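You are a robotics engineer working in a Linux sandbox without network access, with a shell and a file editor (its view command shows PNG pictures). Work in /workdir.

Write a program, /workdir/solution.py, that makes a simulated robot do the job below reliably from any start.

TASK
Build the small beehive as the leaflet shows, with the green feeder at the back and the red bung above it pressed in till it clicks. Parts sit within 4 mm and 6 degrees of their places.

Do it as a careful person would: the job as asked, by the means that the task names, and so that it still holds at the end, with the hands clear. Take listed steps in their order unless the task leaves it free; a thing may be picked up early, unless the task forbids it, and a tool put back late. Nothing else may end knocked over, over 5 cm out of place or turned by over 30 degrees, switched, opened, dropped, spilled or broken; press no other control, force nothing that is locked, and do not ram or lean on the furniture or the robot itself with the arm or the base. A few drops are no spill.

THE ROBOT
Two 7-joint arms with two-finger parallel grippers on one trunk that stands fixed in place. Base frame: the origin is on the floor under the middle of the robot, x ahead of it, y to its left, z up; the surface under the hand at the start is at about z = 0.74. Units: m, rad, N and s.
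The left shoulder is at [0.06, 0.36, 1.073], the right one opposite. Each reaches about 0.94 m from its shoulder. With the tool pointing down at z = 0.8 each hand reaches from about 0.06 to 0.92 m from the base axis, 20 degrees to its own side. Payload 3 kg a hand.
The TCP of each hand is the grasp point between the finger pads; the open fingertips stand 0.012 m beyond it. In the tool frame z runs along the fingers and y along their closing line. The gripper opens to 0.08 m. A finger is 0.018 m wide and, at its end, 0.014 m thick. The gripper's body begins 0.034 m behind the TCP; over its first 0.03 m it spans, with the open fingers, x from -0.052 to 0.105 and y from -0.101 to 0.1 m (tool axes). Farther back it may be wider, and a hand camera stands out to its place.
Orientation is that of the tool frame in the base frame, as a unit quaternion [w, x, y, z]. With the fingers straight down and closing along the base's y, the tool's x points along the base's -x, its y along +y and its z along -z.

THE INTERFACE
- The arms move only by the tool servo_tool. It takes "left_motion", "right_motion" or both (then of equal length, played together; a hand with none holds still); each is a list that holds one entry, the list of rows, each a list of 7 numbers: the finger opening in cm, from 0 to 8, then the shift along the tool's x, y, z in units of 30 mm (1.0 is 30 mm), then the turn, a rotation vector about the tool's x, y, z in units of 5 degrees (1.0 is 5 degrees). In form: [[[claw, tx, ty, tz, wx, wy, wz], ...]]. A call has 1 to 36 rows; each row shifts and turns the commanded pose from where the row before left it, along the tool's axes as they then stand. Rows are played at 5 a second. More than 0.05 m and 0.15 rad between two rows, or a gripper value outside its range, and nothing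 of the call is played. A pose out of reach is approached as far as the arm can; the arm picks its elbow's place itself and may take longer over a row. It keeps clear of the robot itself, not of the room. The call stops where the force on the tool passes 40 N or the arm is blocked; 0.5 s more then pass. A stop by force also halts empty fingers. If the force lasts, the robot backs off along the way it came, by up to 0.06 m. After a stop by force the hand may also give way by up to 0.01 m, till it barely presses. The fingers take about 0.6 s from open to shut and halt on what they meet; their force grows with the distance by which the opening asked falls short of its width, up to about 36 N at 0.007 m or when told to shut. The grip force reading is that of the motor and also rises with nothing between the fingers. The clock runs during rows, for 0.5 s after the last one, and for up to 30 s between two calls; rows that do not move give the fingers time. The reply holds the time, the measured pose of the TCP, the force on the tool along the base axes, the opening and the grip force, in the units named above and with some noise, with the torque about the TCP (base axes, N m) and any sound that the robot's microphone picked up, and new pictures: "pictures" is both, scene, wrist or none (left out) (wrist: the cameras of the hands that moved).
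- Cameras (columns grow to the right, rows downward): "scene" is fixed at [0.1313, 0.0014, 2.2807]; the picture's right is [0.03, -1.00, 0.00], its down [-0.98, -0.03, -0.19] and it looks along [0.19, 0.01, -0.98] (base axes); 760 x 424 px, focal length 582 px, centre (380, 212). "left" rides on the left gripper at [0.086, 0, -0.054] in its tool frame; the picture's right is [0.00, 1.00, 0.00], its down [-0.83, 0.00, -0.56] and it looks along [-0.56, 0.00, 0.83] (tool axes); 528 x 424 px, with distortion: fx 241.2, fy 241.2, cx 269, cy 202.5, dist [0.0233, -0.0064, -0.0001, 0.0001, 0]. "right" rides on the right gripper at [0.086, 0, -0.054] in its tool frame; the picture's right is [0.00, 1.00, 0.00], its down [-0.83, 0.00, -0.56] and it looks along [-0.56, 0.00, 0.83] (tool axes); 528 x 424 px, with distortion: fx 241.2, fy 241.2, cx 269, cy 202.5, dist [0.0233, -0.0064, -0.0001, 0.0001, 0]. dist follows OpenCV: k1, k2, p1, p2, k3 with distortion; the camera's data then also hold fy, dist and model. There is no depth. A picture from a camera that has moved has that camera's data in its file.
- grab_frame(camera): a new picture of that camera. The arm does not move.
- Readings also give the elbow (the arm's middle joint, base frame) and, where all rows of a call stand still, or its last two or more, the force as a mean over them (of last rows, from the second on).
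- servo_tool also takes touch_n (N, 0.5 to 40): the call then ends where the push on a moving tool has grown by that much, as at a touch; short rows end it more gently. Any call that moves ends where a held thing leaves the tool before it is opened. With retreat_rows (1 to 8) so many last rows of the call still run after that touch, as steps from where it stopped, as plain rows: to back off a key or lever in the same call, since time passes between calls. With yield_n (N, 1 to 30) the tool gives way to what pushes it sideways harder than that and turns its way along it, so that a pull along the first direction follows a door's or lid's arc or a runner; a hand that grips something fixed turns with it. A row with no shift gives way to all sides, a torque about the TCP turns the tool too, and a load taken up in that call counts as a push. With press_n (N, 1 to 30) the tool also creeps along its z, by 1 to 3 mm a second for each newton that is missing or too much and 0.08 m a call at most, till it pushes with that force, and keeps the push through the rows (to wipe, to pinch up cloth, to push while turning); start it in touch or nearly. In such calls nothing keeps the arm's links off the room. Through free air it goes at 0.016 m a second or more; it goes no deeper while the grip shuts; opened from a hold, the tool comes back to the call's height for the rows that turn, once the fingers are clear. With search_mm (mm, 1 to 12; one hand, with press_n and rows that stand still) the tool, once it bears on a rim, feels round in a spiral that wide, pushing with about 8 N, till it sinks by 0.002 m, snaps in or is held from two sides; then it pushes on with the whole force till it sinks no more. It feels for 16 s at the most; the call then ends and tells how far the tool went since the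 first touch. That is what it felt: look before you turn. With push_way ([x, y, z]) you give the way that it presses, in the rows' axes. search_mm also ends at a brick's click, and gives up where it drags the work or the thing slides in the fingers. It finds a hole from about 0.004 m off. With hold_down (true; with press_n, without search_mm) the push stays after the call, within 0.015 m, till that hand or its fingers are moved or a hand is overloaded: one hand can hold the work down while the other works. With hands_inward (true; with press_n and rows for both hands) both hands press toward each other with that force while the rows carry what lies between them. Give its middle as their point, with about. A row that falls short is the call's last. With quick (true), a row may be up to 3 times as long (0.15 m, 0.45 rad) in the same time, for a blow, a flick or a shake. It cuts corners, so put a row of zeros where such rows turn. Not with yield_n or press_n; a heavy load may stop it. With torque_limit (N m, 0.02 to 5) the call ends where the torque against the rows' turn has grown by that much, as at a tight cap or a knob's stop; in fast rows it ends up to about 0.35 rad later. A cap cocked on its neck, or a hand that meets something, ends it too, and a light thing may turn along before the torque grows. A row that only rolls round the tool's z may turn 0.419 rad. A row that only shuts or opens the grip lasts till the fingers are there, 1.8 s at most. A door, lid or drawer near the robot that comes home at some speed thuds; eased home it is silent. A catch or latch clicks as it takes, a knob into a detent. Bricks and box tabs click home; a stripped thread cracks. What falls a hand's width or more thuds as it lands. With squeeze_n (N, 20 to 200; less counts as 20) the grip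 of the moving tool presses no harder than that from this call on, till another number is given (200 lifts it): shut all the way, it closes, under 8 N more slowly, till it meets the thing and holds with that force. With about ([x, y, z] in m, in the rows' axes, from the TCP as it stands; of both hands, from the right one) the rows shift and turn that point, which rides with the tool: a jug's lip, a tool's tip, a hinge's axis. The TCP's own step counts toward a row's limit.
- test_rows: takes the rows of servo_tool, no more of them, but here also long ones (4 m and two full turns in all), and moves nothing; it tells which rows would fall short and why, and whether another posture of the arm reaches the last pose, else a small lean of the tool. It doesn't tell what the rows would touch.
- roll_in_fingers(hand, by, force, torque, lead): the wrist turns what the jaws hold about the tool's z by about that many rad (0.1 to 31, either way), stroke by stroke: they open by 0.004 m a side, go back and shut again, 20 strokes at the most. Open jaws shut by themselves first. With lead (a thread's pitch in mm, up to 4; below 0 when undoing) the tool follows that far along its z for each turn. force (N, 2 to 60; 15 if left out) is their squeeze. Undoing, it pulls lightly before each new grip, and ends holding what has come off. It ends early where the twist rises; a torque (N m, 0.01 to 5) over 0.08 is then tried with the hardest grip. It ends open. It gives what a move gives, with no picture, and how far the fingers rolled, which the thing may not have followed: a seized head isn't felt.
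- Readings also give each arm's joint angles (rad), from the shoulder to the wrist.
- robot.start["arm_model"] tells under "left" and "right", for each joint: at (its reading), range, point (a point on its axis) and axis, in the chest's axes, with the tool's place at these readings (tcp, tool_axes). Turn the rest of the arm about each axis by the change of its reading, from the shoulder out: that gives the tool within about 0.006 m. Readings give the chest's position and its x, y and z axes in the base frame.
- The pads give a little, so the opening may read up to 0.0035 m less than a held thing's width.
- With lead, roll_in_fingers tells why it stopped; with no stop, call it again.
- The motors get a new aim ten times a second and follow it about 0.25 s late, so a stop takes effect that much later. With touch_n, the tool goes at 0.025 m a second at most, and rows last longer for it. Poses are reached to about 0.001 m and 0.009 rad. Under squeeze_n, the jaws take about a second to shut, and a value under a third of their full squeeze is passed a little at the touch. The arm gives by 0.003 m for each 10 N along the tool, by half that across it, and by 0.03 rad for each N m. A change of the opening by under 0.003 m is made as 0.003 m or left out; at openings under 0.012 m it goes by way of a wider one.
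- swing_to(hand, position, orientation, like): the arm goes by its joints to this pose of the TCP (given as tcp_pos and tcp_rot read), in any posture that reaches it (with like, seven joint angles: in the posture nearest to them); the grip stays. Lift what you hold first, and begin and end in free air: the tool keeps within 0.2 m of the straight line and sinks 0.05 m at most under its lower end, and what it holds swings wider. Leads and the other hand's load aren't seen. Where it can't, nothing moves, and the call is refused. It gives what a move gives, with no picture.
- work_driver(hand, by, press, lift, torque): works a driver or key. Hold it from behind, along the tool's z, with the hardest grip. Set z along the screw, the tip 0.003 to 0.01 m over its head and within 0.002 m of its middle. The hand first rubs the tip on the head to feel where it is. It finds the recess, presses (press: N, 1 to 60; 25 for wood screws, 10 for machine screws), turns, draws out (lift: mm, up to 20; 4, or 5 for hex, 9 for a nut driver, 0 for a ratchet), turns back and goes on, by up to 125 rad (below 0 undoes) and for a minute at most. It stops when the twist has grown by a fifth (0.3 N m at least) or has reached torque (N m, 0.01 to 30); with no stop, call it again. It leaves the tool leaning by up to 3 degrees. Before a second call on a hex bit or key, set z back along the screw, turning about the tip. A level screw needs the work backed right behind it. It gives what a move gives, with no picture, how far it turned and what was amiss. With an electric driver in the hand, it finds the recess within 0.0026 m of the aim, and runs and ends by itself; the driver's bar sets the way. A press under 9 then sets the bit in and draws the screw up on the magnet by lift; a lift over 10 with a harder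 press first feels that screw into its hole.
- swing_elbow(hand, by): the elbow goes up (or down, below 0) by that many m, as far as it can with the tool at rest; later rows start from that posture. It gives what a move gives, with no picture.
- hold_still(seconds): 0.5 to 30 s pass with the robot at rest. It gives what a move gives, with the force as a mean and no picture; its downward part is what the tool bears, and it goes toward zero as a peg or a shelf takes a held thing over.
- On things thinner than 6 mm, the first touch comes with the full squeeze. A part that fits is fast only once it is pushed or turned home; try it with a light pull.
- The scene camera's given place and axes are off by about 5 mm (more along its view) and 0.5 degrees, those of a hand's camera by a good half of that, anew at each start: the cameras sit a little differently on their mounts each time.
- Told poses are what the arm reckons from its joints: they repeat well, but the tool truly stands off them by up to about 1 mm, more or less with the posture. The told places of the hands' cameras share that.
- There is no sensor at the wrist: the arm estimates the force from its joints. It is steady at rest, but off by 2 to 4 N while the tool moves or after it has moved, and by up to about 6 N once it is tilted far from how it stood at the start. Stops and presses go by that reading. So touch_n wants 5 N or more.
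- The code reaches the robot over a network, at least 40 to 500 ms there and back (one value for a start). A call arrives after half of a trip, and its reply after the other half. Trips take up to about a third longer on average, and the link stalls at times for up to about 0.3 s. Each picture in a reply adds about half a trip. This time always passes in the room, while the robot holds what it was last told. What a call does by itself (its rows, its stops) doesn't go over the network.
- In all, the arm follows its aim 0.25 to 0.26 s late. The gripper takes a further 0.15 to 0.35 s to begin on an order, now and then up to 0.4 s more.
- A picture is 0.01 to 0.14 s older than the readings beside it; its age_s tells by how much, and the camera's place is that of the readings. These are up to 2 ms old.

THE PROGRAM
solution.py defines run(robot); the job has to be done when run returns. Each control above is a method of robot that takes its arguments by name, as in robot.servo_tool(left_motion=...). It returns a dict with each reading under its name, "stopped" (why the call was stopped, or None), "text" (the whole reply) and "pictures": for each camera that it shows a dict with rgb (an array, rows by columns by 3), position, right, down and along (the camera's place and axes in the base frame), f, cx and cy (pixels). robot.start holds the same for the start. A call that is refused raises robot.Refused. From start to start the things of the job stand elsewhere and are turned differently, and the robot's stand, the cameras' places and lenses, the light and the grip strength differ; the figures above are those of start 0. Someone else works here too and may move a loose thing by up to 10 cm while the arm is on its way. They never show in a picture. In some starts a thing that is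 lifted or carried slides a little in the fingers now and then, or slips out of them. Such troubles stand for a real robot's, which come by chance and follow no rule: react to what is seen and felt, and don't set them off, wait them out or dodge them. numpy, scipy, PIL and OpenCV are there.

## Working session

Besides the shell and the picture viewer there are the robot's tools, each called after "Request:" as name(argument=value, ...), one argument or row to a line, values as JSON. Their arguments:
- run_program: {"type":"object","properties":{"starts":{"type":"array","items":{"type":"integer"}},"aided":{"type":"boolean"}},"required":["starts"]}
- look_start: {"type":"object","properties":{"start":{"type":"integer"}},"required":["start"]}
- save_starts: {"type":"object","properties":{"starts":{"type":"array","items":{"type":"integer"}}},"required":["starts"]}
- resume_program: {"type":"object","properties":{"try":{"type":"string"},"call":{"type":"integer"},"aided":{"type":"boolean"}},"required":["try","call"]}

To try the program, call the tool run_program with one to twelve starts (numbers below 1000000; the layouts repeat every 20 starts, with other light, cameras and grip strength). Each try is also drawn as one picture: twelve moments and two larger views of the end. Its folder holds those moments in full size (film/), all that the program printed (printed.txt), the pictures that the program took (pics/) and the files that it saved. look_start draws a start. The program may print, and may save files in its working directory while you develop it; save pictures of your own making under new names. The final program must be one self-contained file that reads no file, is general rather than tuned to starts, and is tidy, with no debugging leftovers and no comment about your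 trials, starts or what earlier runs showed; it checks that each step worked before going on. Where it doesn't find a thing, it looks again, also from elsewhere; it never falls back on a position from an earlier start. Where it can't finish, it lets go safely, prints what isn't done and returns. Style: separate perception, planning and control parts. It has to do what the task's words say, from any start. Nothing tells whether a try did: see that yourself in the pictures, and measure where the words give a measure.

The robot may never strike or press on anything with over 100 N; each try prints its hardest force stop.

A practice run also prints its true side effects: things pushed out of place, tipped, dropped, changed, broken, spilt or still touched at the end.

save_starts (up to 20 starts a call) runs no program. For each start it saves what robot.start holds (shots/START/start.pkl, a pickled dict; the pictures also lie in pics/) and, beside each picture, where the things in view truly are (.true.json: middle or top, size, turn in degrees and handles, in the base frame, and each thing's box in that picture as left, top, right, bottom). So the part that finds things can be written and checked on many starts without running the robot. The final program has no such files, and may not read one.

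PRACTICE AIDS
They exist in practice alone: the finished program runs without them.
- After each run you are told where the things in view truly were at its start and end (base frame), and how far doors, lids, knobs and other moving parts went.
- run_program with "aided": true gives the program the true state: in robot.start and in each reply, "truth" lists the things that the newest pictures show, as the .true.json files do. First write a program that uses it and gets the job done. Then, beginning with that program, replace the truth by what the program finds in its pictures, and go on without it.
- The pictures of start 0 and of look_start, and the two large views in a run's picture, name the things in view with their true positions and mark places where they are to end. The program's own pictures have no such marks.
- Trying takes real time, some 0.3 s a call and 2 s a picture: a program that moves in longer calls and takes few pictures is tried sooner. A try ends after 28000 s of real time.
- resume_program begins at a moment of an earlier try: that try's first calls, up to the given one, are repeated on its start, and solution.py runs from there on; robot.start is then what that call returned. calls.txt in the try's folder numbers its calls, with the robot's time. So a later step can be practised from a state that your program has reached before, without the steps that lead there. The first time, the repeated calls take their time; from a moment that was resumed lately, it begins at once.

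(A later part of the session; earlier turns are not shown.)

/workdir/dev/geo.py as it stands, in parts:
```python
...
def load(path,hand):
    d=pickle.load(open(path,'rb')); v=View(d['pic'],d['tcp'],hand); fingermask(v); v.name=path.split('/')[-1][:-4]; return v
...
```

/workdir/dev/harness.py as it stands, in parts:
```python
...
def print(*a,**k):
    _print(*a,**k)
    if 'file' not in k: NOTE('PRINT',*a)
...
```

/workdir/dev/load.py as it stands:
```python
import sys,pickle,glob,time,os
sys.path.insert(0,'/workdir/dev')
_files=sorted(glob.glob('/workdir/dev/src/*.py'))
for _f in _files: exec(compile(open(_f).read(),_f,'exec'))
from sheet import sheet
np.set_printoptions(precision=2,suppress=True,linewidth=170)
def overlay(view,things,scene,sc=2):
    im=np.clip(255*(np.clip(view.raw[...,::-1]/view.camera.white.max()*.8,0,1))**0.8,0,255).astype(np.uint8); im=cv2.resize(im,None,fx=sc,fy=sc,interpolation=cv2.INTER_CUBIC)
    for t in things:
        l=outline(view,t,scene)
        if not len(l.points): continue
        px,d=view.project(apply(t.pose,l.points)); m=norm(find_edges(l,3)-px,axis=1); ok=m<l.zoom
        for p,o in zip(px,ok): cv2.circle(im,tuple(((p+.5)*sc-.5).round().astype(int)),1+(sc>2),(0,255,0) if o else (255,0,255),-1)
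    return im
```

```bash
cd /workdir/dev; cat src/d_planning.py
```

```text
# ==========================================================================================
# Planning
# ==========================================================================================

DOWN = turn(y=180)
LEAFLET_HEIGHT = 270.0


def tool_pose(position, heading, pitch=0.0):
    """Fingers down, the camera behind them as seen along the heading; pitch lifts them ahead."""
    return shift(*position) @ turn(z=heading) @ turn(y=-pitch) @ DOWN


def viewpoint(target, distance, heading, pitch):
    """The tool pose at which the hand's camera looks at the target from that far."""
    return tool_pose(target, heading, pitch) @ shift(-86 + 0.56 * distance, 0, 54 - 0.83 * distance)


class Reach:
    """What one arm can reach with its elbow up."""

    def __init__(self, side, start):
        self.sign = 1 if side == "left" else -1
        self.shoulder = 1000 * np.add(start["chest position"], start["arm_model"][side]["point"][0])

    def _split(self, pose):
        """Position, lean from straight down and heading, counted as the last joint gets there."""
        axis = np.cross([0, 0, -1], pose[:3, 2])
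        lean = axis / max(norm(axis), 1e-9) * (180 - slant(pose))
        heading = bearing((turn(*-lean) @ pose)[:3, 1]) - 90
        neutral = self._neutral_heading(pose)
        return np.r_[pose[:3, 3], lean, neutral + wrap(heading - neutral)]

    def _neutral_heading(self, pose):
        return bearing(self._flange(pose) - self.shoulder) - 45 * self.sign

    @staticmethod
    def _flange(pose):
        return pose[:3, 3] - 210 * pose[:3, 2]

    def line(self, start, goal, stride):
        """Poses along the straight way, turning the way round that the last joint allows."""
        first, step = self._split(start), self._split(goal) - self._split(start)
        count = 1 + int(max(norm(step[:3]) / stride, (norm(step[3:6]) + abs(step[6])) / 7.5))
        return [motion(at[:6]) @ turn(z=at[6]) @ DOWN
                for at in first + np.outer(np.arange(1, count + 1) / count, step)]

    def strain(self, pose):
        """0 for a comfortable pose, more near the limits of the elbow or last joint, inf beyond."""
        outward = self._flange(pose) - self.shoulder
        across = outward - pose[:3, 2] * (outward @ pose[:3, 2])
        stretch = norm(outward - 88 * across / norm(across))
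        twist = abs(self._split(pose)[6] - self._neutral_heading(pose))
        return (squeeze(stretch - 228, 30) + squeeze(704 - stretch, 30) + squeeze(150 - twist, 30)
                + twist / 500 + max(0, -self.sign * pose[1, 3]) / 200)

    def column_strain(self, pose, height):
        """The worst strain on the way straight up from the pose."""
        return max(self.strain(raised(pose, rise)) for rise in np.linspace(0, height, 4))


def squeeze(room, comfortable):
    """The cost of having less room than is comfortable."""
    return np.inf if room < 0 else 2 * max(0.0, 1 - room / comfortable)


class Grip:
    """A tool pose in a part's frame, with the fingers' reading on the part and opening round it."""

    def __init__(self, cost, pose, width, opening):
        self.cost, self.pose, self.width, self.opening = cost, pose, width, opening


def top_grips(width, opening, spots, headings, pitches=(0, 12, -12, 24, -24)):
    """Grips from above at spots (x, y, height of the fingertips, cost)."""
    def pose(x, y, tips, heading, pitch):
        angle = np.radians(pitch)
        return tool_pose((x, y, tips + 12 * np.cos(angle) + 9 * abs(np.sin(angle))), heading, pitch)

    return [Grip(cost, pose(x, y, tips, heading, pitch), width, opening)
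            for (x, y, tips, cost), heading, pitch in product(spots, headings, pitches)]


def pinches(width, points, frames):
    """Grips from all round at the points, closing along the y axis of one of the frames."""
    return [Grip(back / 8, shift(*point) @ frame @ turn(y=angle) @ turn(z=flip) @ shift(z=-back),
                 width, width + 14) for point, frame, angle, flip, back
            in product(points, frames, range(0, 360, 15), (0, 180), (0, 4, 6.5, 8.5))]


# How a part is handled: its grips when upright and when it has fallen over, how far above its seat
# it can first touch the hive and where the fit gets snug, how far it may slide home once let go,
# and whether it hides the hive from the hand's camera.
Handling = namedtuple("Handling", "grips pinches entry snug fall hides",
                      defaults=((), 0, 0, 0, False))

ALONG_X, ALONG_Y, ALL_ROUND = (0, 180), (90, -90), range(0, 360, 15)
ACROSS_Y, ACROSS_Z = [np.eye(4)], [turn(x=90)]
ACROSS_ANY = [turn(z=angle) for angle in range(0, 180, 15)]

ENTRANCE = Handling(
    top_grips(13.2, 26, [(x, 0, 2.5, abs(x) / 30) for x in (0, 13, -13, 26, -26, 38, -38, 57, -57)],
              ALONG_X, (0, 12, -12, 24, -24, -36, -45)),
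    pinches(13.2, [(x, 0, 7.7) for x in (30, -30, 52, -52)], ACROSS_Y)
    + pinches(14.6, [(x, 0, 7.7) for x in (30, -30, 52, -52)], ACROSS_Z), entry=27, snug=27)
BODY = Handling(
    top_grips(13.5, 34, [(s * 64.5, 0, z, (z - 83) / 20) for s in SIDES for z in (83, 90)], ALONG_Y)
    + top_grips(13.5, 34, [(0, s * 94, z, (z - 70) / 20) for s in SIDES for z in (83, 90)],
                ALONG_X), entry=11, snug=11, hides=True)
FRAME = Handling(
    top_grips(14, 20, [(x, 0, 73, abs(x) / 30) for x in (0, 25, -25)]
              + [(x, 0, 81, 3) for x in (0, 40, -40)], ALONG_X),
    pinches(9.5, [(s * 63.5, 0, 81) for s in SIDES], ACROSS_Z)
    + pinches(13, [(-46, 0, 40), (46, 0, 40), (-46, 0, 6), (46, 0, 6), (0, 0, 6), (-56, 0, 80),
                   (56, 0, 80)], ACROSS_Y), entry=96, snug=24, fall=20)
BOARD = Handling(top_grips(13.5, 32, [(0, 0, 7.5, 0)], ALONG_Y), entry=8, snug=8, hides=True)
CAGE = Handling(top_grips(22.5, 40, [(0, 0, 43, 0)], ALL_ROUND),
                pinches(12.5, [(0, 0, 22)], ACROSS_ANY), entry=41, snug=41)
BUNG = Handling(top_grips(26.5, 42, [(0, 0, 8.5, 0)], ALL_ROUND),
                pinches(26.5, [(0, 0, 16)], ACROSS_ANY), entry=6, snug=6)
ROOF = Handling(top_grips(15.8, 34, [(0, 0, 69, 0)], ALONG_Y), entry=15, snug=15, hides=True)
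STAND = Handling(top_grips(13.5, 32, [(s * 64.5, y, 72, abs(y) / 40)
                                      for s in SIDES for y in (0, 87, -87)], ALONG_Y))


class Part(Thing):
    """A thing that can be handled. If it belongs in the hive, it has a seat in a receiver."""

    def __init__(self, name, shape, pose, handling, receiver=None, seat=None, carrier=None):
        super().__init__(name, shape, pose, carrier)
        self.handling, self.receiver, self.seat = handling, receiver, seat
        self.seated = False
        self.failed_grips, self.drags = [], 0
        self.rests = []

    @property
    def home(self):
        return self.receiver.pose @ self.seat

    def is_over_home(self, aside, proud, tilt=20):
        """Whether it is turned as at home, with top, corners and tilt off by less than that."""
        top = np.r_[self.shape.middle[:2], self.shape.high[2]]
        period = self.shape.period
        twist = wrap(offset(self.home, self.pose)[5] * 360 / period) * period / 360 if period else 0
        return (norm((apply(self.pose, top) - apply(self.home, top))[:2]) < aside
                and np.max(self.heights - apply(self.home, self.shape.corners)[:, 2]) < proud
                and abs(twist) < 5 and slant(self.pose) < tilt)


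def cloud_of(things):
    return np.vstack([apply(thing.pose, thing.shape.cloud) for thing in things])


def fingertip_grips(part):
    """Ways to bear on the part from above with the fingers closed; others after each drag."""
    cloud, middle = cloud_of([part]), part.middle[:2]
    outer = apply(part.pose, np.roll(part.shape.skin[0], 12 * part.drags, axis=0)[:12])[:, :2]
    spots = [(*at, under.max() + 2, norm(at - middle) / 40)
             for at in (middle, *(0.75 * outer + 0.25 * middle))
             if (under := cloud[norm(cloud[:, :2] - at, axis=1) < 17, 2]).size]
    return [Grip(grip.cost, inv(part.pose) @ grip.pose, 0, 0)
            for grip in top_grips(0, 0, spots, ALL_ROUND, (0, 15, -15, 30, -30))]


def clearance(tool, opening, cloud):
    """How far the hand stays from the points; all but the fingers must keep 3 mm more."""
    x0, x1, y0, y1, _, z1 = hand_boxes(opening).T
    x, y, z = (cloud @ tool[:3, :3] - tool[:3, 3] @ tool[:3, :3]).T
    near = (abs(x - 28) < 95) & (abs(y) < 115) & (z < np.where(abs(x) < 20, 23, -20))
    x, y, z = x[near, None], y[near, None], z[near, None]
    gaps = np.maximum(0, [np.maximum(x0 - x, x - x1), np.maximum(y0 - y, y - y1), z - z1])
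    return np.min(norm(gaps, axis=0) - 3 * (z1 < -30), initial=11)


def lowest_point(tool, opening):
    boxes = hand_boxes(opening).reshape(-1, 3, 2)
    return tool[2, 3] + (boxes * tool[2, :3, None]).min(axis=2).sum(axis=1).min()


def lean_cost(tool):
    """The cost of not pointing the fingers straight down."""
    lean = 180 - slant(tool)
    return lean / 40 if lean < 50 else np.inf


Grasp = namedtuple("Grasp", "cost side grip")
# A way to seat a held part: in which of its symmetric poses, and how far short of home to let go.
Placing = namedtuple("Placing", "cost symmetry short")
# Where a held part is offered to the other hand, and how that takes it.
Handover = namedtuple("Handover", "cost pose grasp")
# A move of a part over the table, as a shift and rotation vector in its own axes.
Slide = namedtuple("Slide", "part grasp step")
Option = namedtuple("Option", "cost pose")
by_cost = attrgetter("cost")


def cheapest(options):
    return min((option for option in options if option.cost < np.inf), key=by_cost, default=None)


def stepped(pose, distance, heading):
    """The pose moved that far over the table."""
    return shift(*distance * turn(z=heading)[:2, 0]) @ pose


class Planner:
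    """Chooses arms, grips and ways from what the world model holds."""

    HANDOVERS, HANDOVER_OPENING = 2, 18

    def __init__(self, reaches, world):
        self.reaches, self.world = reaches, world

    def _cloud_near(self, place, without):
        cloud = cloud_of(self.world.all_but(without))
        return cloud[norm(cloud[:, :2] - place[:2], axis=1) < 400]

    def holds(self, part, grips):
        """All ways to take hold of the part where it is by these grips, the easiest first."""
        own, others, found = cloud_of([part]), self._cloud_near(part.middle, [part]), []
        for grip in grips:
            tool = part.pose @ grip.pose
            cost = grip.cost + lean_cost(tool)
            if (cost == np.inf or lowest_point(tool, grip.opening) < self.world.table + 1
                    or clearance(tool, grip.opening, own) < 0.5):
                continue
            cost += squeeze(clearance(tool, grip.opening, others) - 1, 9)
            for side, reach in self.reaches.items():
                total = (cost + reach.column_strain(tool, 130)
                         + 2 * part.failed_grips.count((side, grip)))
                if total < np.inf:
                    found.append(Grasp(total, side, grip))
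        return sorted(found, key=by_cost)

    def placing(self, side, part, grip):
        """The best way to seat the part, held by that grip; None if there is none."""
        handling, found = part.handling, []
        if lean_cost(part.home @ grip.pose) == np.inf:
            return None
        cloud = self._cloud_near(part.home[:3, 3], [part])
        for symmetry in part.shape.symmetries():
            tool = part.home @ symmetry @ grip.pose
            cost = lean_cost(tool) + self.reaches[side].column_strain(tool, handling.entry + 40)
            for short in range(handling.fall + 1 if cost < np.inf else 0):
                room = clearance(raised(tool, short), grip.opening, cloud) - 1
                if room >= 0:
                    found.append(Placing(cost + squeeze(room, 9), symmetry, short))
                    break
        return cheapest(found)

    def grasp(self, part):
        """The best arm and grip for both taking the part and seating it; None if there is none."""
        def best_of(grips, count):
            return cheapest(islice((
                grasp._replace(cost=grasp.cost + then.cost) for grasp in self.holds(part, grips)
                if (then := self._onward(grasp.side, part, grasp.grip, handovers))), count))

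        handovers = self.HANDOVERS if slant(part.pose) > 20 else 0
        upright = best_of(part.handling.grips, 10)
        return upright if upright or not handovers else best_of(part.handling.pinches, 6)

    def _onward(self, side, part, grip, handovers):
        """How to seat a held part, or else to pass it on, at most that often; None if no way."""
        placing = self.placing(side, part, grip)
        return placing if placing or not handovers else self.handover(side, part, grip, handovers)

    def handover(self, side, part, grip, handovers):
        """How the other hand can take over the part, upright, from that grip; None if it can't."""
        def hand(held):
            return apply(held.pose, hand_shape(round(held.width + self.HANDOVER_OPENING)).cloud)

        def options():
            for taking in sorted(part.handling.grips, key=lambda g: g.cost + lean_cost(g.pose)):
                if not -0.3 < grip.pose[:3, 2] @ taking.pose[:3, 2] < 0.8:
                    continue
                room = min(clearance(taking.pose, taking.width + self.HANDOVER_OPENING, giver),
                           clearance(grip.pose, grip.opening, hand(taking))) - 2
                if room >= 0 and (then := self._onward(other, part, taking, handovers - 1)):
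                    cost, pose = self._meeting({side: grip, other: taking})
                    yield Handover(2 + cost + taking.cost + then.cost + squeeze(room, 6), pose,
                                   Grasp(0, other, taking))

        giver, other = hand(grip), "left" if side == "right" else "right"
        return cheapest(islice(options(), 8))

    def _meeting(self, grips):
        """(strain, pose of a part) at which the two hands, holding it so, point down and inward."""
        left, right = (grips[side].pose[:3] for side in ("left", "right"))
        leftward, up = right[:, 2] - left[:, 2], -right[:, 2] - left[:, 2]
        axes = np.array([np.cross(leftward, up), leftward, up])
        level = np.eye(4)
        level[:3, :3] = axes / norm(axes, axis=1, keepdims=True)
        centred = level @ shift(*-(left[:, 3] + right[:, 3]) / 2)
        poses = [shift(x, 0, self.world.table + 300) @ turn(z=heading) @ centred
                 for x, heading in product((480, 420, 540), (0, 20, -20, 40, -40))]
        strains = [sum(self.reaches[side].strain(pose @ grip.pose @ shift(z=-back)) / 2
                       for side, grip in grips.items() for back in (0, 110)) for pose in poses]
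        return min(strains), poses[np.argmin(strains)]

    def pressing(self, part):
        """The arm and tool pose that lay the closed fingertips on the part's top, at home.

        A leaning tool tilts the part, so it leans only as much as the arm's reach demands.
        """
        def cost(choice):
            side, tool = choice
            return 180 - slant(tool) + self.reaches[side].column_strain(tool, 45)

        top = apply(part.home, np.array([0, 0, part.shape.high[2]]))
        tools = [tool_pose(top, heading, pitch) @ shift(-pitch / 3, 0, -12)
                 for heading, pitch in product(ALL_ROUND, range(-12, 13, 3))]
        return min(product(self.reaches, tools), key=cost)

    def slides(self, part, grips, goals, leaving=()):
        """For those goals that allow it, a way to slide the part there by one of the grips.

        On its way it may touch the things that it is leaving.
        """
        def fits(pose):
            points = apply(pose, part.shape.cloud[::3])
            return (self.world.on_table(points).mean() > 0.9
                    and obstacles.query(points, distance_upper_bound=5)[0].min() == np.inf)

        holds, group = self.holds(part, grips), self.world.group(part)
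        cloud = self._cloud_near(part.middle, group)
        obstacles = KDTree(self._cloud_near(part.middle, [*group, *leaving]))
        for goal in goals if holds else ():
            step = offset(part.pose, goal)
            way = [part.pose @ motion(step * share) for share in np.linspace(1, 0.125, 8)]
            if not all(map(fits, way)):
                continue
            for grasp in holds[:30]:
                if all(clearance(tool, grasp.grip.opening, cloud) >= 1
                       and self.reaches[grasp.side].column_strain(tool, 130) < np.inf
                       for tool in way @ grasp.grip.pose):
                    yield Slide(part, grasp, step)
                    break

    def _movable_near(self, part):
        """The loose parts round the part, from itself outward."""
        return sorted((thing for thing in self.world.things if isinstance(thing, Part)
                       and not thing.carrier and norm(thing.middle - part.middle) < 250),
                      key=lambda thing: norm(thing.middle - part.middle))

    def room_for(self, part):
        """A slide of the part, or else of a neighbour, after which it can be taken; or None."""
        for thing in self._movable_near(part) if slant(part.pose) < 20 else ():
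            turns = (0, 30, -30, 60, -60) if thing is part else (0,)
            goals = [stepped(thing.pose, distance, way) @ turn(z=by)
                     for distance, by, way in product((40, 65, 90, 120), turns, range(0, 360, 30))]
            for slide in self.slides(thing, thing.handling.grips, goals):
                with self.world.supposing(thing, thing.pose @ motion(slide.step)):
                    if any(self.placing(grasp.side, part, grasp.grip)
                           for grasp in self.holds(part, part.handling.grips)[:4]
                           if slant(grasp.grip.pose) > 160 and grasp.cost < 2.5):
                        return slide
        return None

    def way_out(self, part):
        """A drag of the part, or else a slide of a neighbour, that leaves it in more open table."""
        def crowding(thing, goal):
            with self.world.supposing(thing, goal):
                others = cloud_of(self.world.all_but([part]) if thing is part else [thing])
                return np.sum(np.exp(-(norm((others - part.middle)[:, :2], axis=1) / 90) ** 2)) + 20

        for thing in self._movable_near(part):
            now = crowding(thing, thing.pose)
            goals = [Option(crowding(thing, goal) / now + distance / 600, goal)
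                     for distance, way in product((50, 80, 110, 150), ALL_ROUND)
                     for goal in [stepped(thing.pose, distance, way)]]
            goals = [goal.pose for goal in sorted(goals, key=by_cost) if goal.cost < 0.9]
            grips = fingertip_grips(part) if thing is part else thing.handling.grips
            if slide := next(self.slides(thing, grips, goals, leaving=[part]), None):
                return slide
        return None

    def viewpoint(self, side, target, distance, pitch, heading, other_arm):
        """A comfortable pose for looking at the target, as near to that heading as may be.

        It keeps above the leaflet, and half the distance from the other arm (shoulder, hand).
        """
        def option(by, far, lean):
            pose = viewpoint(target, far * distance, heading + by, pitch + lean)
            too_low = self.world.table + LEAFLET_HEIGHT - lowest_point(pose, 80)
            too_near = distance / 2 - distance_to_segment((pose @ shift(z=-140))[:3, 3], *other_arm)
            return Option(abs(by) / 40 + abs(far - 1) * 10 + abs(lean) / 15
                          + self.reaches[side].strain(pose)
                          + max(0, too_low) / 10 + max(0, too_near) / 10, pose)

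        choices = product(range(-180, 180, 15), (1, 0.85), (0, -15, 15))
        return min((option(*choice) for choice in choices), key=by_cost).pose


def kit(table):
    """The loose things in groups, not yet in their places, and the parts in the leaflet's order."""
    rest = shift(z=table)
    floor = Thing("floor", floor_shape(), rest)
    stand = Part("frame stand", stand_shape(), rest, STAND)
    entrance = Part("entrance block", entrance_shape(), rest, ENTRANCE, floor, shift(0, -94, 28))
    body = Part("body", body_shape(), rest, BODY, floor, shift(z=44))
    frames = [Part("comb frame" if source else "feeder", comb_shape() if source else feeder_shape(),
                   rest @ shift(0, source * SLOT_PITCH, 10.2), FRAME, body,
                   shift(0, slot * SLOT_PITCH, 17.3), carrier=stand)
              for source, slot in ((0, 2), (2, 1), (1, 0), (-1, -1), (-2, -2))]
    board = Part("crown board", board_shape(), rest, BOARD, body, shift(z=105.3))
    bung = Part("bung", bung_shape(), rest, BUNG, board, shift(*FEED_HOLE, -0.4))
    cage = Part("queen cage", cage_shape(), rest, CAGE, board, shift(*CAGE_HOLE, -34.9))
    roof = Part("roof", roof_shape(), rest, ROOF, body, shift(z=99))
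    groups = [[floor], [body], [stand, *frames], [roof], [board], [entrance], [cage], [bung],
              [Thing("cage block", block_shape(), rest)]]
    return groups, [entrance, body, *frames, board, bung, cage, roof]
```

```bash
cd /workdir/dev; cat src/a_geometry.py; cat harness.py; cat t_joints.py t_wind.py; cat resume_part.py; cat plan
```

```text
"""Builds the small beehive of the leaflet with two arms and their hand cameras.

Lengths are in mm and angles in degrees. A pose is a 4 x 4 matrix, in the base frame unless
its name says otherwise. The file runs from the bottom layer up: geometry, the shapes of the
parts, perception, planning, control, and last the job itself.
"""
import re
from collections import namedtuple
from contextlib import contextmanager, suppress
from functools import cached_property, lru_cache
from itertools import islice, product
from operator import attrgetter

import cv2
import numpy as np
from numpy.linalg import inv, norm
from scipy.ndimage import binary_opening, distance_transform_edt, gaussian_filter, label
from scipy.spatial import KDTree
from scipy.spatial.transform import Rotation


# ==========================================================================================
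# Geometry
# ==========================================================================================

def shift(x=0.0, y=0.0, z=0.0):
    pose = np.eye(4)
    pose[:3, 3] = x, y, z
    return pose


def turn(x=0.0, y=0.0, z=0.0):
    """The pose that turns by this rotation vector."""
    pose = np.eye(4)
    pose[:3, :3] = cv2.Rodrigues(np.radians([x, y, z]))[0]
    return pose


def motion(six):
    """The pose with this shift and rotation vector."""
    return shift(*six[:3]) @ turn(*six[3:])


def offset(first, second):
    """Shift and rotation vector from one pose to another, in the axes of the first."""
    step = inv(first) @ second
    return np.r_[step[:3, 3], Rotation.from_matrix(step[:3, :3]).as_rotvec(degrees=True)]


def apply(pose, points):
    return points @ pose[:3, :3].T + pose[:3, 3]


def raised(pose, height):
    return shift(z=height) @ pose


def wrap(angle):
    return (angle + 180.0) % 360.0 - 180.0


def bearing(vector):
    return np.degrees(np.arctan2(vector[1], vector[0]))


def slant(pose):
    """The angle between the pose's z axis and straight up."""
    return np.degrees(np.arccos(np.clip(pose[2, 2], -1.0, 1.0)))


class Solid:
    """A convex body of one material between two polygons with equally many corners."""

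    def __init__(self, first, second, material):
        self.material = material
        self.corners = np.vstack([first, second]).astype(float)
        count = len(first)
        ring = np.arange(count)
        following = np.roll(ring, -1)
        faces = [ring, ring + count, *np.c_[ring, following, following + count, ring + count]]
        self.faces = [self.corners[face] for face in faces]
        self.planes = np.array([self._plane(face) for face in self.faces])
        ends = np.r_[ring, ring + count, ring], np.r_[following, following + count, ring + count]
        self.edges = np.stack([self.corners[ends[0]], self.corners[ends[1]]], axis=1)

    def _plane(self, polygon):
        middle = polygon.mean(axis=0)
        normal = np.cross(polygon - middle, np.roll(polygon, -1, axis=0) - middle).sum(axis=0)
        normal *= np.sign(normal @ (middle - self.corners.mean(axis=0))) / norm(normal)
        return np.r_[normal, normal @ middle]

    def contains(self, points):
        return np.all(points @ self.planes[:, :3].T < self.planes[:, 3], axis=1)

    def meet(self, origin, rays):
        """How far along each ray it enters the solid (inf if never), and through which face."""
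        rate = self.planes[:, :3] @ rays.T
        rate[rate == 0] = 1e-12
        reach = (self.planes[:, 3] - self.planes[:, :3] @ origin)[:, None] / rate
        entries = np.where(rate < 0, reach, -np.inf)
        entry, leave = entries.max(axis=0), np.where(rate > 0, reach, np.inf).min(axis=0)
        return np.where((0 < entry) & (entry < leave), entry, np.inf), entries.argmax(axis=0)


def prism(polygon, axis, low, high, material):
    """A polygon drawn out along one axis (0, 1 or 2)."""
    return Solid(*(np.insert(np.array(polygon, float), axis, at, axis=1) for at in (low, high)),
                 material)


def box(x0, x1, y0, y1, z0, z1, material):
    return prism([(x0, y0), (x1, y0), (x1, y1), (x0, y1)], 2, z0, z1, material)


def cone(lower_radius, upper_radius, z0, z1, material, x=0.0, y=0.0):
    angles = np.linspace(0, 2 * np.pi, 28, endpoint=False)
    rims = ([(x + radius * np.cos(a), y + radius * np.sin(a), z) for a in angles]
            for radius, z in ((lower_radius, z0), (upper_radius, z1)))
    return Solid(*rims, material)


class Shape:
    """A rigid thing as convex solids. Turned by `period` about its z, it is the same again."""

    def __init__(self, solids, period=180):
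        self.solids, self.period = solids, period
        self.corners = np.vstack([solid.corners for solid in solids])
        self.low, self.high = self.corners.min(axis=0), self.corners.max(axis=0)
        self.middle = (self.low + self.high) / 2
        self.radius = norm(self.corners - self.middle, axis=1).max()

    @cached_property
    def edge_points(self):
        """Points about 1.5 mm apart on all edges, and the direction of the edge at each."""
        points, ways = [], []
        for start, end in np.vstack([solid.edges for solid in self.solids]):
            length = norm(end - start)
            count = max(1, int(length / 1.5))
            points.append(start + np.outer((np.arange(count) + 0.5) / count, end - start))
            ways.append(np.tile((end - start) / length, (count, 1)))
        return np.vstack(points), np.vstack(ways)

    @cached_property
    def skin(self):
        """Points strewn evenly over the outer faces, with their normals and materials."""
        chance, share = np.random.default_rng(0), min(6, self.radius / 10) ** 2
        found = []
        for solid in self.solids:
            for face, plane in zip(solid.faces, solid.planes):
                for second, third in zip(face[1:], face[2:]):
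                    area = norm(np.cross(second - face[0], third - face[0])) / 2
                    mixes = chance.dirichlet((1, 1, 1), int(area / share + chance.random()))
                    found += [(point, plane[:3], solid.material)
                              for point in mixes @ [face[0], second, third]]
        points, normals, materials = map(np.array, zip(*found))
        covered = np.any([solid.contains(points + normals / 100) for solid in self.solids], axis=0)
        order = chance.permutation(np.flatnonzero(~covered))
        return points[order], normals[order], materials[order]

    @cached_property
    def cloud(self):
        """Points on the edges and faces, for keeping the hand clear of them."""
        points, normals, _ = self.skin
        return np.vstack([self.edge_points[0][::2], points[normals[:, 2] > -0.5]])

    def symmetries(self):
        return [turn(z=angle) for angle in range(0, 360, self.period or 15)]


class Thing:
    """A shape, where it is believed to be, and the thing that it sits in (if any)."""

    def __init__(self, name, shape, pose=None, carrier=None):
        self.name, self.shape, self.pose, self.carrier = name, shape, pose, carrier

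    @property
    def middle(self):
        return apply(self.pose, self.shape.middle)

    @property
    def heights(self):
        return apply(self.pose, self.shape.corners)[:, 2]

    def intrudes(self, other):
        """Whether a good share of this thing lies well inside the other."""
        points, normals, _ = self.shape.skin
        inner = apply(inv(other.pose) @ self.pose, (points - 2.5 * normals)[:300])
        return np.any([solid.contains(inner) for solid in other.shape.solids], axis=0).mean() > 0.08


def cast(things, origin, rays):
    """Depth, material and upward part of the surface normal where rays first meet a thing."""
    depth, upward = np.full(len(rays), np.inf), np.ones(len(rays))
    material = np.full(len(rays), "table", dtype=object)
    units = rays / norm(rays, axis=1, keepdims=True)
    for thing in things:
        near = np.flatnonzero(
            norm(np.cross(units, thing.middle - origin), axis=1) < thing.shape.radius)
        if not near.size:
            continue
        own_origin, own_rays = apply(inv(thing.pose), origin), rays[near] @ thing.pose[:3, :3]
        for solid in thing.shape.solids:
            distance, face = solid.meet(own_origin, own_rays)
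            first = distance < depth[near] - 1e-6
            hit = near[first]
            depth[hit], material[hit] = distance[first], solid.material
            upward[hit] = solid.planes[face[first], :3] @ thing.pose[2, :3]
    return depth, material, upward


def from_above(things, xs, ys):
    """Height (-inf where there is nothing) and material of the things at these places."""
    far = 1e6
    rays = np.c_[xs - xs.mean(), ys - ys.mean(), np.full(len(xs), -far)] / far
    depth, material, _ = cast(things, np.array([xs.mean(), ys.mean(), far]), rays)
    return far - depth, material


def distance_to_segment(point, start, end):
    """As seen from above."""
    way, to_point = (end - start)[:2], (point - start)[:2]
    return norm(to_point - way * np.clip(to_point @ way / max(way @ way, 1e-9), 0, 1))
"""dev wrapper: logs calls, truth and perception results to log.txt; pickles perception inputs"""
import sys,pickle,glob,time,copy,traceback,os
for _f in sorted(glob.glob('/workdir/dev/src/*.py')): exec(compile(open(_f).read(),_f,'exec'))
np.set_printoptions(precision=1,suppress=True,linewidth=200)
LOG=None; N=[0,0.0]; TR={}; B=[None]
def NOTE(*a): print('%3d %4.0f'%tuple(N),*[round(x,2) if isinstance(x,float) else x for x in a],file=LOG,flush=True)
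_print=print
def print(*a,**k):
    _print(*a,**k)
    if 'file' not in k: NOTE('PRINT',*a)
FAULT={}
exec(open('/workdir/dev/faults.py').read())
class Proxy:
    def __init__(s,r): s.r=r; s.start=r.start; s.Refused=r.Refused; s.hist=[]
    def __getattr__(s,n):
        def f(**k):
            r=(n=='servo_tool' and fault(s,k)) or getattr(s.r,n)(**k); N[0]+=1; N[1]=r.get('time',N[1])
            if n=='servo_tool' and (r['stopped'] and 'as much as was asked' not in r['stopped'] or 'heard' in r['text']):
                h='left' if 'left_motion' in k else 'right'
                NOTE('  stop',h,str(r['stopped']).split(';')[0][:150].replace('the force on the tool changed by as much as was asked','TOUCH'),r[h+'_tcp_pos'],r[h+'_contact_force'],re.findall('heard: .*',r['text']))
            if 'out of reach' in r.get('text',''): NOTE('  short',re.findall('.*out of reach.*',r['text']))
            if n=='swing_to': NOTE('  swing',r[k['hand']+'_joint angles'],r['stopped'])
            s.hist.append((N[0],n,{a:b for a,b in r.items() if a not in('pictures','text')},[(a.side,a.held.name) for a in B[0].arms.values() if a.held] if B[0] else []))
            return r
        return f
def wrapm(cls,name,after):
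    f=getattr(cls,name)
    def g(self,*a,**k):
        t=time.process_time(); r=f(self,*a,**k); after(self,r,time.process_time()-t,*a,**k); return r
    setattr(cls,name,g)
def dump(tag,w,views,**k):
    V=[dict(raw=np.clip(v.raw,0,255).round().astype(np.uint8),pose=v.pose,told=v.told,lens=v.lens,white=v.camera.white,hands=[(h.shape.solids[-1].corners[:,1].min()*2+5,h.pose) for h in v.hands]) for v in views]
    os.makedirs('d',exist_ok=True)
    pickle.dump(dict(views=V,things=[(t.name,t.pose,t.carrier and t.carrier.name) for t in w.things],**k),open('d/%03d_%s.pkl'%(N[0],tag),'wb'))
def a_loc(w,r,t,thing,views,radius,**k):
    if len(views)>6: return
    NOTE('locate',thing.name,r,w.support(w.group(thing),views),thing.middle,round(bearing(thing.pose[:2,0]),1),'%.1fs'%t); dump('loc',w,views,i=w.things.index(thing))
wrapm(World,'locate',a_loc)
def wrapd(cls,name,tag,what):
    f=getattr(cls,name)
    def g(w,part,*a,**k):
        t=time.process_time(); before=[x.pose for x in w.things]; p0=part.pose; views=a[1] if tag=='held' else a[0]; r=f(w,part,*a,**k)
        NOTE(tag,part.name,r,*what(w,part,p0,*a),'%.1fs'%(time.process_time()-t)); dump(tag,w,views,i=w.things.index(part),before=before,tool=a[0] if tag=='held' else None,args=a[1:] if tag=='fallen' else None); return r
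    setattr(cls,name,g)
wrapd(World,'measure_grip','held',lambda w,p,p0,tool,v:[offset(np.eye(4),inv(tool)@p.pose@inv(p0)@tool)])
wrapd(World,'measure_hive','hive',lambda w,p,p0,v:[offset(p0,p.pose),w.group(p)[-1].name,w.group(p)[-1].middle])
def _miss(p):
    return min((offset(p.home@s,p.pose) for s in p.shape.symmetries()),key=lambda o:abs(o[5]))
wrapd(World,'measure_landed','landed',lambda w,p,p0,*a:[_miss(p)])
wrapd(World,'locate_fallen','fallen',lambda w,p,p0,*a:[p.middle,round(slant(p.pose))])
wrapm(World,'discover',lambda w,r,t,g,v:NOTE('discover',[x.name for x in r],w.table,[offset(np.eye(4),a.camera.mount) for a in B[0].arms.values()],'%.0fs'%t,'usable',int(w.usable.sum())))
wrapm(Planner,'grasp',lambda p,r,t,part:NOTE('plan',part.name,r and (r.side,round(float(r.cost),1),r.grip.pose[:3,3],round(180-slant(r.grip.pose))),'%.1fs'%t))
for _n in ('room_for','way_out'): wrapm(Planner,_n,lambda p,r,t,part,n=_n:NOTE(n,part.name,r and (r.part.name,r.grasp.side,r.grasp.grip.width,r.grasp.grip.pose[:3,3],round(180-slant(r.part.pose@r.grasp.grip.pose)),r.part.pose[:3,:3]@r.step[:3],r.step[3:]),'%.1fs'%t))
_init=Builder.__init__
def init(s,r): _init(s,r); B[0]=s
Builder.__init__=init
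_run=run
def run(robot):
    global LOG
    LOG=open('log.txt','w'); p=Proxy(robot); t=time.time()
    try: _run(p)
    except BaseException: NOTE(traceback.format_exc()); raise
    finally: NOTE('END real %.0f'%(time.time()-t)); pickle.dump(p.hist,open('hist.pkl','wb'))
# ---- state snapshots and resuming from them
def snapshot(b,tag,part):
    w=b.world; os.makedirs('d',exist_ok=True); allt=[t for g in b.groups for t in g]; ix=lambda t:None if t is None else allt.index(t)
    pickle.dump(dict(part=ix(part),present=[ix(t) for t in w.things],table=w.table,outline=w.usable,shift=b.stand_shift,model=b.robot.start['arm_model'],
      things=[(t.pose,ix(t.carrier),getattr(t,'seated',0),[(p,ix(c)) for p,c in getattr(t,'rests',[])]) for t in allt],
      arms={s:(a.camera.mount,a.camera.white,a.aim,a.opening,a.reading) for s,a in b.arms.items()}),open('d/%03d_state_%s.pkl'%(N[0],tag),'wb'))
def restore(b,path):
    d=pickle.load(open(path,'rb')); w=b.world; allt=[t for g in b.groups for t in g]; at=lambda i:None if i is None else allt[i]
    for t,(p,c,s,r) in zip(allt,d['things']): t.pose,t.carrier,t.seated,t.rests=p,at(c),s,[(p,at(c)) for p,c in r]
    w.things=[allt[i] for i in d['present']]; w.table,w.usable,b.stand_shift=d['table'],d['outline'],d['shift']
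    for s,a in b.arms.items(): a.camera.mount,a.camera.white,a.aim,a.opening,a.reading=d['arms'][s]
    return at(d['part'])
def _snapwrap(name):
    f=getattr(Builder,name)
    def g(b,part,*a,**k):
        if not any(x.held for x in b.arms.values()): snapshot(b,name,part)
        return f(b,part,*a,**k)
    setattr(Builder,name,g)
for _n in ('install','find','press'): _snapwrap(_n)
if os.path.exists('/workdir/dev/resume.py'): exec(compile(open('/workdir/dev/resume.py').read(),'resume.py','exec'))
import sys; rn,lo,hi,h=sys.argv[1:5]
exec(open('/workdir/dev/load.py').read())
st=pickle.load(open('/workdir/shots/0/start.pkl','rb')); R=Reach(h,st); last=None
for k,name,r,held in pickle.load(open('/workdir/runs/%s/hist.pkl'%rn,'rb')):
    if int(lo)<=k<=int(hi) and h+'_tcp_rot' in r:
        w,x,y,z=r[h+'_tcp_rot']; P=shift(*1000*np.array(r[h+'_tcp_pos'])); P[:3,:3]=Rotation.from_quat([x,y,z,w]).as_matrix()
        if last is not None and norm(offset(last,P))<8: continue
        last=P; o=R._flange(P)-R.shoulder; a=o-P[:3,2]*(o@P[:3,2])
        print(k,name[:5],P[:3,3].round(),'lean %.0f hd %.0f'%(180-slant(P),R._split(P)[6]),'str %.0f'%norm(o-88*a/norm(a)),r[h+'_joint angles'],'%.1f'%R.strain(P))
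print(st['arm_model'][h]['range'])
import pickle,sys,numpy as np
for run in sys.argv[1:]:
    H=[h for h in pickle.load(open(run+'/hist.pkl','rb')) if 'left_joint angles' in h[2]]; out=[]
    for s in('left','right'):
        Q=np.array([h[2][s+'_joint angles'] for h in H]); E=np.array([h[2][s+'_elbow'] for h in H]); n=np.array([h[0] for h in H]); k=abs(Q[:,0]).argmax()
        out.append('%s q1 %5.2f@%d q3 %5.2f q5 %.2f q6 %5.2f..%.2f q7 %5.2f..%.2f elbow z %.2f'%(s[0],Q[k,0],n[k],Q[abs(Q[:,2]).argmax(),2],abs(Q[:,4]).max(),Q[:,5].min(),Q[:,5].max(),Q[:,6].min(),Q[:,6].max(),E[:,2].min()))
    print(run[-12:],' | '.join(out))
# resumes at a state snapshot; dev/plan holds "run call [parts to install]" lines, picked by the hand positions
def _run(robot):
    r=dict(robot.r.hold_still(seconds=0.5)); here=np.r_[r['left_tcp_pos'],r['right_tcp_pos']]; best=None
    for l in open('/workdir/dev/plan'):
        run,n,count=l.split(); f=sorted(glob.glob('/workdir/runs/%s/d/%03d_state_*.pkl'%(run,int(n))))[0]; d=pickle.load(open(f,'rb'))
        e=norm(here-np.r_[d['arms']['left'][4]['left_tcp_pos'],d['arms']['right'][4]['right_tcp_pos']])
        if best is None or e<best[0]: best=e,f,d,int(count),int(n)
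    e,f,d,count,N[0]=best; robot.start=dict(r,arm_model=d['model']); b=Builder(robot); part=restore(b,f); NOTE('RESUME',f,e)
    for a in b.arms.values(): a.reading=r
    try:
        i=b.parts.index(part)
        if 'find' in f: b.find(part)
        for p in b.parts[i:i+count]: b.persist(p,b.install)
        if count>1: b.persist(b.stand,b.put_back)
        print('done')
    except Trouble as t: print('Stopped',t)
    b.withdraw()
032_start16 460 1
```

```bash
cd /workdir/dev; python t_joints.py 035_start216 250 400 right 2>&1 | cut -c1-170; python - <<'E'
import pickle,numpy as np
np.set_printoptions(precision=3,suppress=True,linewidth=200)
st=pickle.load(open('/workdir/shots/0/start.pkl','rb'))
for s in('left','right'):
    for k,v in st['arm_model'][s].items(): print(s,k,np.array(v).tolist())
E
```

```text
252 servo [ 519.  -91. 1114.] lean 47 hd 55 str 533 [0.878, 0.127, -0.639, 1.894, 0.778, 1.604, -0.89] 0.0
254 servo [ 479.  -45. 1054.] lean 47 hd 56 str 492 [0.932, 0.122, -0.564, 2.053, 0.833, 1.429, -0.932] 0.0
255 servo [ 468.  -32. 1039.] lean 47 hd 56 str 481 [0.948, 0.122, -0.543, 2.093, 0.857, 1.381, -0.948] 0.0
264 servo [ 668.   27. 1006.] lean 12 hd 90 str 623 [0.993, 0.614, -0.6, 1.492, 0.59, 1.086, -1.339] 0.2
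267 servo [668.  26. 916.] lean 11 hd 90 str 613 [0.969, 0.728, -0.548, 1.539, 0.661, 0.953, -1.401] 0.2
268 servo [668.  27. 889.] lean 11 hd 90 str 612 [0.949, 0.766, -0.518, 1.541, 0.679, 0.913, -1.417] 0.2
272 servo [668.  20. 926.] lean 11 hd 90 str 611 [0.958, 0.7, -0.541, 1.553, 0.628, 0.958, -1.393] 0.1
273 servo [668.  19. 941.] lean 11 hd 90 str 612 [0.96, 0.679, -0.546, 1.548, 0.613, 0.979, -1.379] 0.1
274 servo [ 668.   20. 1005.] lean 11 hd 90 str 623 [0.984, 0.614, -0.599, 1.492, 0.569, 1.096, -1.335] 0.1
288 servo [ 349. -580. 1080.] lean 0 hd -0 str 351 [0.258, -0.838, -0.778, 2.573, -0.576, 1.29, -0.143] 0.0
302 servo [ 584. -152. 1103.] lean 12 hd 70 str 503 [1.243, -0.068, -0.892, 2.073, 0.127, 0.984, -0.937] 0.0
328 servo [ 668.   28. 1000.] lean 0 hd -0 str 647 [1.154, 0.789, -0.853, 1.351, 0.597, 1.265, 0.278] 0.3
330 servo [ 499. -188.  939.] lean 0 hd 93 str 391 [1.276, -0.035, -0.906, 2.475, -0.038, 0.688, -1.223] 0.1
331 servo [ 499. -187.  886.] lean 0 hd 93 str 385 [1.292, 0.169, -0.89, 2.489, 0.255, 0.56, -1.433] 0.1
335 servo [ 500. -188.  783.] lean 0 hd 93 str 393 [1.031, 0.476, -0.552, 2.424, 0.679, 0.384, -1.735] 0.1
336 servo [ 499. -189.  759.] lean 1 hd 93 str 395 [0.96, 0.534, -0.464, 2.405, 0.754, 0.328, -1.794] 0.1
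343 servo [ 498. -188.  785.] lean 1 hd 93 str 389 [1.019, 0.463, -0.538, 2.436, 0.67, 0.368, -1.73] 0.1
344 servo [ 499. -189.  940.] lean 1 hd 93 str 389 [1.309, -0.042, -0.939, 2.48, -0.061, 0.679, -1.204] 0.1
345 servo [667.  29. 939.] lean 0 hd 0 str 637 [1.166, 0.862, -0.84, 1.407, 0.66, 1.164, 0.239] 0.3
350 servo [666.  29. 919.] lean 1 hd 0 str 637 [1.164, 0.895, -0.84, 1.408, 0.691, 1.154, 0.227] 0.3
351 servo [666.  29. 908.] lean 0 hd 0 str 635 [1.161, 0.908, -0.827, 1.415, 0.696, 1.129, 0.223] 0.3
355 servo [666.  28. 946.] lean 0 hd -0 str 637 [1.169, 0.852, -0.848, 1.405, 0.656, 1.182, 0.243] 0.3
356 servo [666.  29. 954.] lean 0 hd -0 str 640 [1.171, 0.846, -0.853, 1.395, 0.642, 1.194, 0.251] 0.3
357 servo [ 666.   28. 1026.] lean 0 hd -0 str 653 [1.176, 0.789, -0.911, 1.311, 0.614, 1.332, 0.272] 0.3
360 servo [ 499. -396.  958.] lean 12 hd 45 str 336 [1.058, -0.499, -1.248, 2.627, -0.531, 0.628, -0.538] 0.0
361 servo [ 500. -396.  887.] lean 12 hd 45 str 328 [1.438, -0.365, -1.677, 2.653, -0.508, 0.387, -0.581] 0.0
365 servo [ 496. -399.  782.] lean 12 hd 45 str 338 [2.161, -0.497, -2.503, 2.573, -0.867, 0.126, -0.337] 0.0
366 servo [ 500. -396.  762.] lean 12 hd 45 str 347 [2.281, -0.548, -2.625, 2.531, -0.942, 0.084, -0.264] 0.0
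370 servo [ 499. -396.  786.] lean 12 hd 45 str 339 [2.145, -0.494, -2.473, 2.571, -0.862, 0.141, -0.333] 0.0
371 servo [ 499. -397.  955.] lean 12 hd 45 str 335 [1.054, -0.489, -1.25, 2.632, -0.522, 0.618, -0.548] 0.0
372 servo [735.   0. 956.] lean 12 hd 30 str 638 [2.859, -1.166, -1.874, 1.353, -1.197, 1.194, 0.463] 0.1
373 servo [735.   0. 933.] lean 12 hd 30 str 636 [2.861, -1.19, -1.897, 1.363, -1.218, 1.161, 0.48] 0.1
375 servo [735.  -0. 921.] lean 12 hd 45 str 637 [2.847, -1.236, -1.876, 1.358, -1.216, 1.155, 0.201] 0.1
380 servo [729.  -6. 956.] lean 12 hd 45 str 633 [2.813, -1.187, -1.836, 1.386, -1.182, 1.196, 0.201] 0.1
381 servo [ 728.   -7. 1036.] lean 12 hd 45 str 645 [2.82, -1.103, -1.765, 1.319, -1.108, 1.307, 0.162] 0.1
384 servo [ 729.   -7. 1005.] lean 8 hd 56 str 655 [2.857, -1.333, -1.564, 1.244, -1.375, 1.52, -0.014] 0.0
388 servo [ 708.  -90. 1044.] lean 5 hd 73 str 652 [2.763, -1.244, -1.52, 1.265, -1.302, 1.794, -0.363] 0.0
390 servo [ 748.  -24. 1056.] lean 15 hd 155 str 655 [2.859, -1.265, -1.531, 1.241, -1.508, 1.566, -1.745] 0.2
393 servo [ 653.  -19. 1048.] lean 7 hd 13 str 651 [2.848, -1.189, -1.571, 1.279, -1.119, 1.77, 0.789] 0.1
395 servo [ 665.  -19. 1050.] lean 5 hd 28 str 652 [2.854, -1.19, -1.569, 1.274, -1.169, 1.751, 0.522] 0.1
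397 servo [ 752.    1. 1060.] lean 22 hd 188 str 643 [2.845, -1.255, -1.557, 1.311, -1.567, 1.426, -2.246] 0.2
399 servo [ 750.   -1. 1046.] lean 19 hd 172 str 646 [2.855, -1.285, -1.546, 1.292, -1.562, 1.463, -1.979] 0.2
400 servo [ 729.    8. 1044.] lean 16 hd 138 str 642 [2.857, -1.215, -1.611, 1.319, -1.44, 1.45, -1.358] 0.2
[[-2.86234, 2.86234], [-1.72788, 1.72788], [-2.86234, 2.86234], [0.10472, 3.03687], [-2.86234, 2.86234], [-0.57596, 3.12414], [-3.64774, 2.07694]]
left at [-0.11781, -0.48974, 0.01396, 2.70212, 0.00646, 0.92537, -0.1131]
left range [[-2.86234, 2.86234], [-1.72788, 1.72788], [-2.86234, 2.86234], [0.10472, 3.03687], [-2.86234, 2.86234], [-0.57596, 3.12414], [-3.64774, 2.07694]]
left point [[0.06, 0.36, 0.0], [0.06, 0.36, 0.0], [-0.0876, 0.3425, 0.2789], [-0.0152, 0.3499, 0.3177], [0.3397, 0.3886, 0.1539], [0.3397, 0.3886, 0.1539], [0.4276, 0.3984, 0.0472]]
left axis [[0.0, 0.0, -1.0], [-0.1175, 0.9931, 0.0], [0.4671, 0.0553, -0.8825], [-0.1053, 0.9944, 0.0065], [-0.7962, -0.0883, 0.5986], [-0.1092, 0.994, 0.0014], [-0.0034, -0.0017, 1.0]]
left slides [False, False, False, False, False, False, False]
left tcp [0.4279, 0.3986, -0.0528]
left tool_axes [[-1.0, 0.0037, -0.0034], [0.0037, 1.0, 0.0018], [0.0034, 0.0017, -1.0]]
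right at [0.54053, -0.281, 0.15691, 2.37958, 0.05027, 1.04091, 0.66602]
right range [[-2.86234, 2.86234], [-1.72788, 1.72788], [-2.86234, 2.86234], [0.10472, 3.03687], [-2.86234, 2.86234], [-0.57596, 3.12414], [-3.64774, 2.07694]]
right point [[0.06, -0.36, 0.0], [0.06, -0.36, 0.0], [-0.0151, -0.4051, 0.3036], [0.0454, -0.3537, 0.3262], [0.3361, -0.1201, 0.203], [0.3361, -0.1201, 0.203], [0.4052, -0.0658, 0.0959]]
right axis [[0.0, 0.0, 1.0], [-0.5145, 0.8575, 0.0], [-0.2378, -0.1427, 0.9608], [-0.6369, 0.7697, -0.0433], [0.6783, 0.5328, -0.5059], [-0.6177, 0.7864, 0.0], [-0.0004, -0.0003, -1.0]]
right slides [False, False, False, False, False, False, False]
right tcp [0.4052, -0.0658, -0.0041]
right tool_axes [[-1.0, 0.0002, 0.0004], [0.0002, 1.0, -0.0003], [-0.0004, -0.0003, -1.0]]
```

```bash
cd /workdir/dev; python t_wind.py ../runs/034* ../runs/035* | cut -c1-220
```

```text
034_start200 l q1  2.63@155 q3 -2.18 q5 0.75 q6  0.19..1.59 q7 -3.06..0.92 elbow z 1.17 | r q1  0.93@261 q3 -0.83 q5 0.71 q6  0.13..1.59 q7 -2.73..1.22 elbow z 1.24
034_start201 l q1  2.64@319 q3 -2.01 q5 0.85 q6  0.29..1.59 q7 -1.68..0.92 elbow z 1.16 | r q1  0.93@268 q3 -0.78 q5 1.06 q6  0.22..1.58 q7 -1.79..0.93 elbow z 1.22
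034_start202 l q1  1.13@226 q3 -0.67 q5 0.51 q6  0.05..1.59 q7 -2.91..0.92 elbow z 1.19 | r q1  1.03@336 q3 -0.89 q5 1.33 q6  0.01..1.59 q7 -1.85..0.93 elbow z 1.20
034_start203 l q1 -1.29@137 q3  1.68 q5 0.84 q6  0.26..1.59 q7 -2.75..1.14 elbow z 1.26 | r q1  0.88@333 q3 -0.79 q5 0.71 q6  0.03..1.59 q7 -1.70..0.92 elbow z 1.28
034_start204 l q1  2.29@364 q3 -1.99 q5 1.72 q6  0.10..1.59 q7 -2.69..1.57 elbow z 1.18 | r q1  2.80@327 q3 -1.95 q5 0.90 q6  0.41..1.81 q7 -2.28..1.22 elbow z 1.15
034_start205 l q1  1.46@216 q3 -1.23 q5 0.80 q6  0.34..1.59 q7 -2.86..0.93 elbow z 1.17 | r q1  1.48@331 q3 -1.28 q5 1.46 q6  0.29..1.59 q7 -2.43..0.93 elbow z 1.21
034_start206 l q1  0.84@336 q3 -0.64 q5 0.44 q6  0.38..1.59 q7 -2.68..0.93 elbow z 1.24 | r q1  1.06@316 q3 -0.88 q5 0.68 q6  0.11..1.59 q7 -1.70..0.93 elbow z 1.27
034_start208 l q1  1.23@250 q3 -0.94 q5 0.63 q6  0.04..1.59 q7 -2.48..0.92 elbow z 1.21 | r q1  1.10@59 q3 -0.78 q5 0.52 q6  0.35..1.59 q7 -1.74..0.93 elbow z 1.24
034_start210 l q1  0.82@231 q3  0.41 q5 0.39 q6  0.22..1.59 q7 -2.92..0.92 elbow z 1.23 | r q1  1.18@273 q3 -0.72 q5 0.52 q6  0.01..1.59 q7 -2.46..1.11 elbow z 1.22
034_start211 l q1  1.18@301 q3 -0.69 q5 0.48 q6  0.17..1.59 q7 -1.69..0.92 elbow z 1.32 | r q1  1.86@333 q3 -1.49 q5 0.78 q6  0.08..1.59 q7 -2.48..0.98 elbow z 1.27
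035_start207 l q1  2.58@465 q3 -1.82 q5 1.33 q6  0.11..2.03 q7 -2.69..1.54 elbow z 1.15 | r q1  1.50@289 q3 -1.36 q5 1.02 q6  0.09..1.68 q7 -2.71..1.40 elbow z 1.31
035_start209 l q1  1.38@297 q3 -0.84 q5 0.47 q6 -0.18..1.59 q7 -2.88..1.23 elbow z 1.20 | r q1  1.01@284 q3 -0.67 q5 0.85 q6  0.13..1.59 q7 -2.29..0.93 elbow z 1.20
035_start212 l q1 -2.62@780 q3  2.47 q5 1.47 q6  0.32..1.62 q7 -2.98..1.32 elbow z 1.13 | r q1  0.87@109 q3 -0.68 q5 0.66 q6  0.90..1.59 q7 -1.74..0.93 elbow z 1.30
035_start213 l q1  2.77@402 q3 -2.20 q5 1.72 q6  0.23..1.64 q7 -3.05..1.72 elbow z 1.19 | r q1  1.81@122 q3 -2.48 q5 2.12 q6 -0.20..1.58 q7 -2.67..0.93 elbow z 1.15
035_start214 l q1 -2.59@384 q3  2.38 q5 1.59 q6 -0.07..1.76 q7 -3.02..1.18 elbow z 1.17 | r q1  2.13@377 q3 -2.52 q5 1.38 q6  0.18..1.58 q7 -2.74..1.20 elbow z 1.17
035_start215 l q1 -2.15@335 q3  2.47 q5 1.93 q6  0.22..2.06 q7 -3.51..1.57 elbow z 1.11 | r q1  0.78@104 q3 -0.60 q5 0.40 q6  0.97..1.59 q7 -1.70..0.93 elbow z 1.36
035_start216 l q1 -1.16@342 q3  1.04 q5 1.64 q6  0.12..1.59 q7 -3.03..1.24 elbow z 1.22 | r q1  2.86@411 q3 -2.62 q5 1.59 q6  0.08..1.81 q7 -2.25..0.93 elbow z 1.15
035_start217 l q1  2.87@624 q3 -2.04 q5 1.75 q6  0.05..1.89 q7 -2.77..1.97 elbow z 1.15 | r q1  2.86@214 q3 -2.17 q5 1.70 q6 -0.32..1.80 q7 -2.12..1.83 elbow z 1.12
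```

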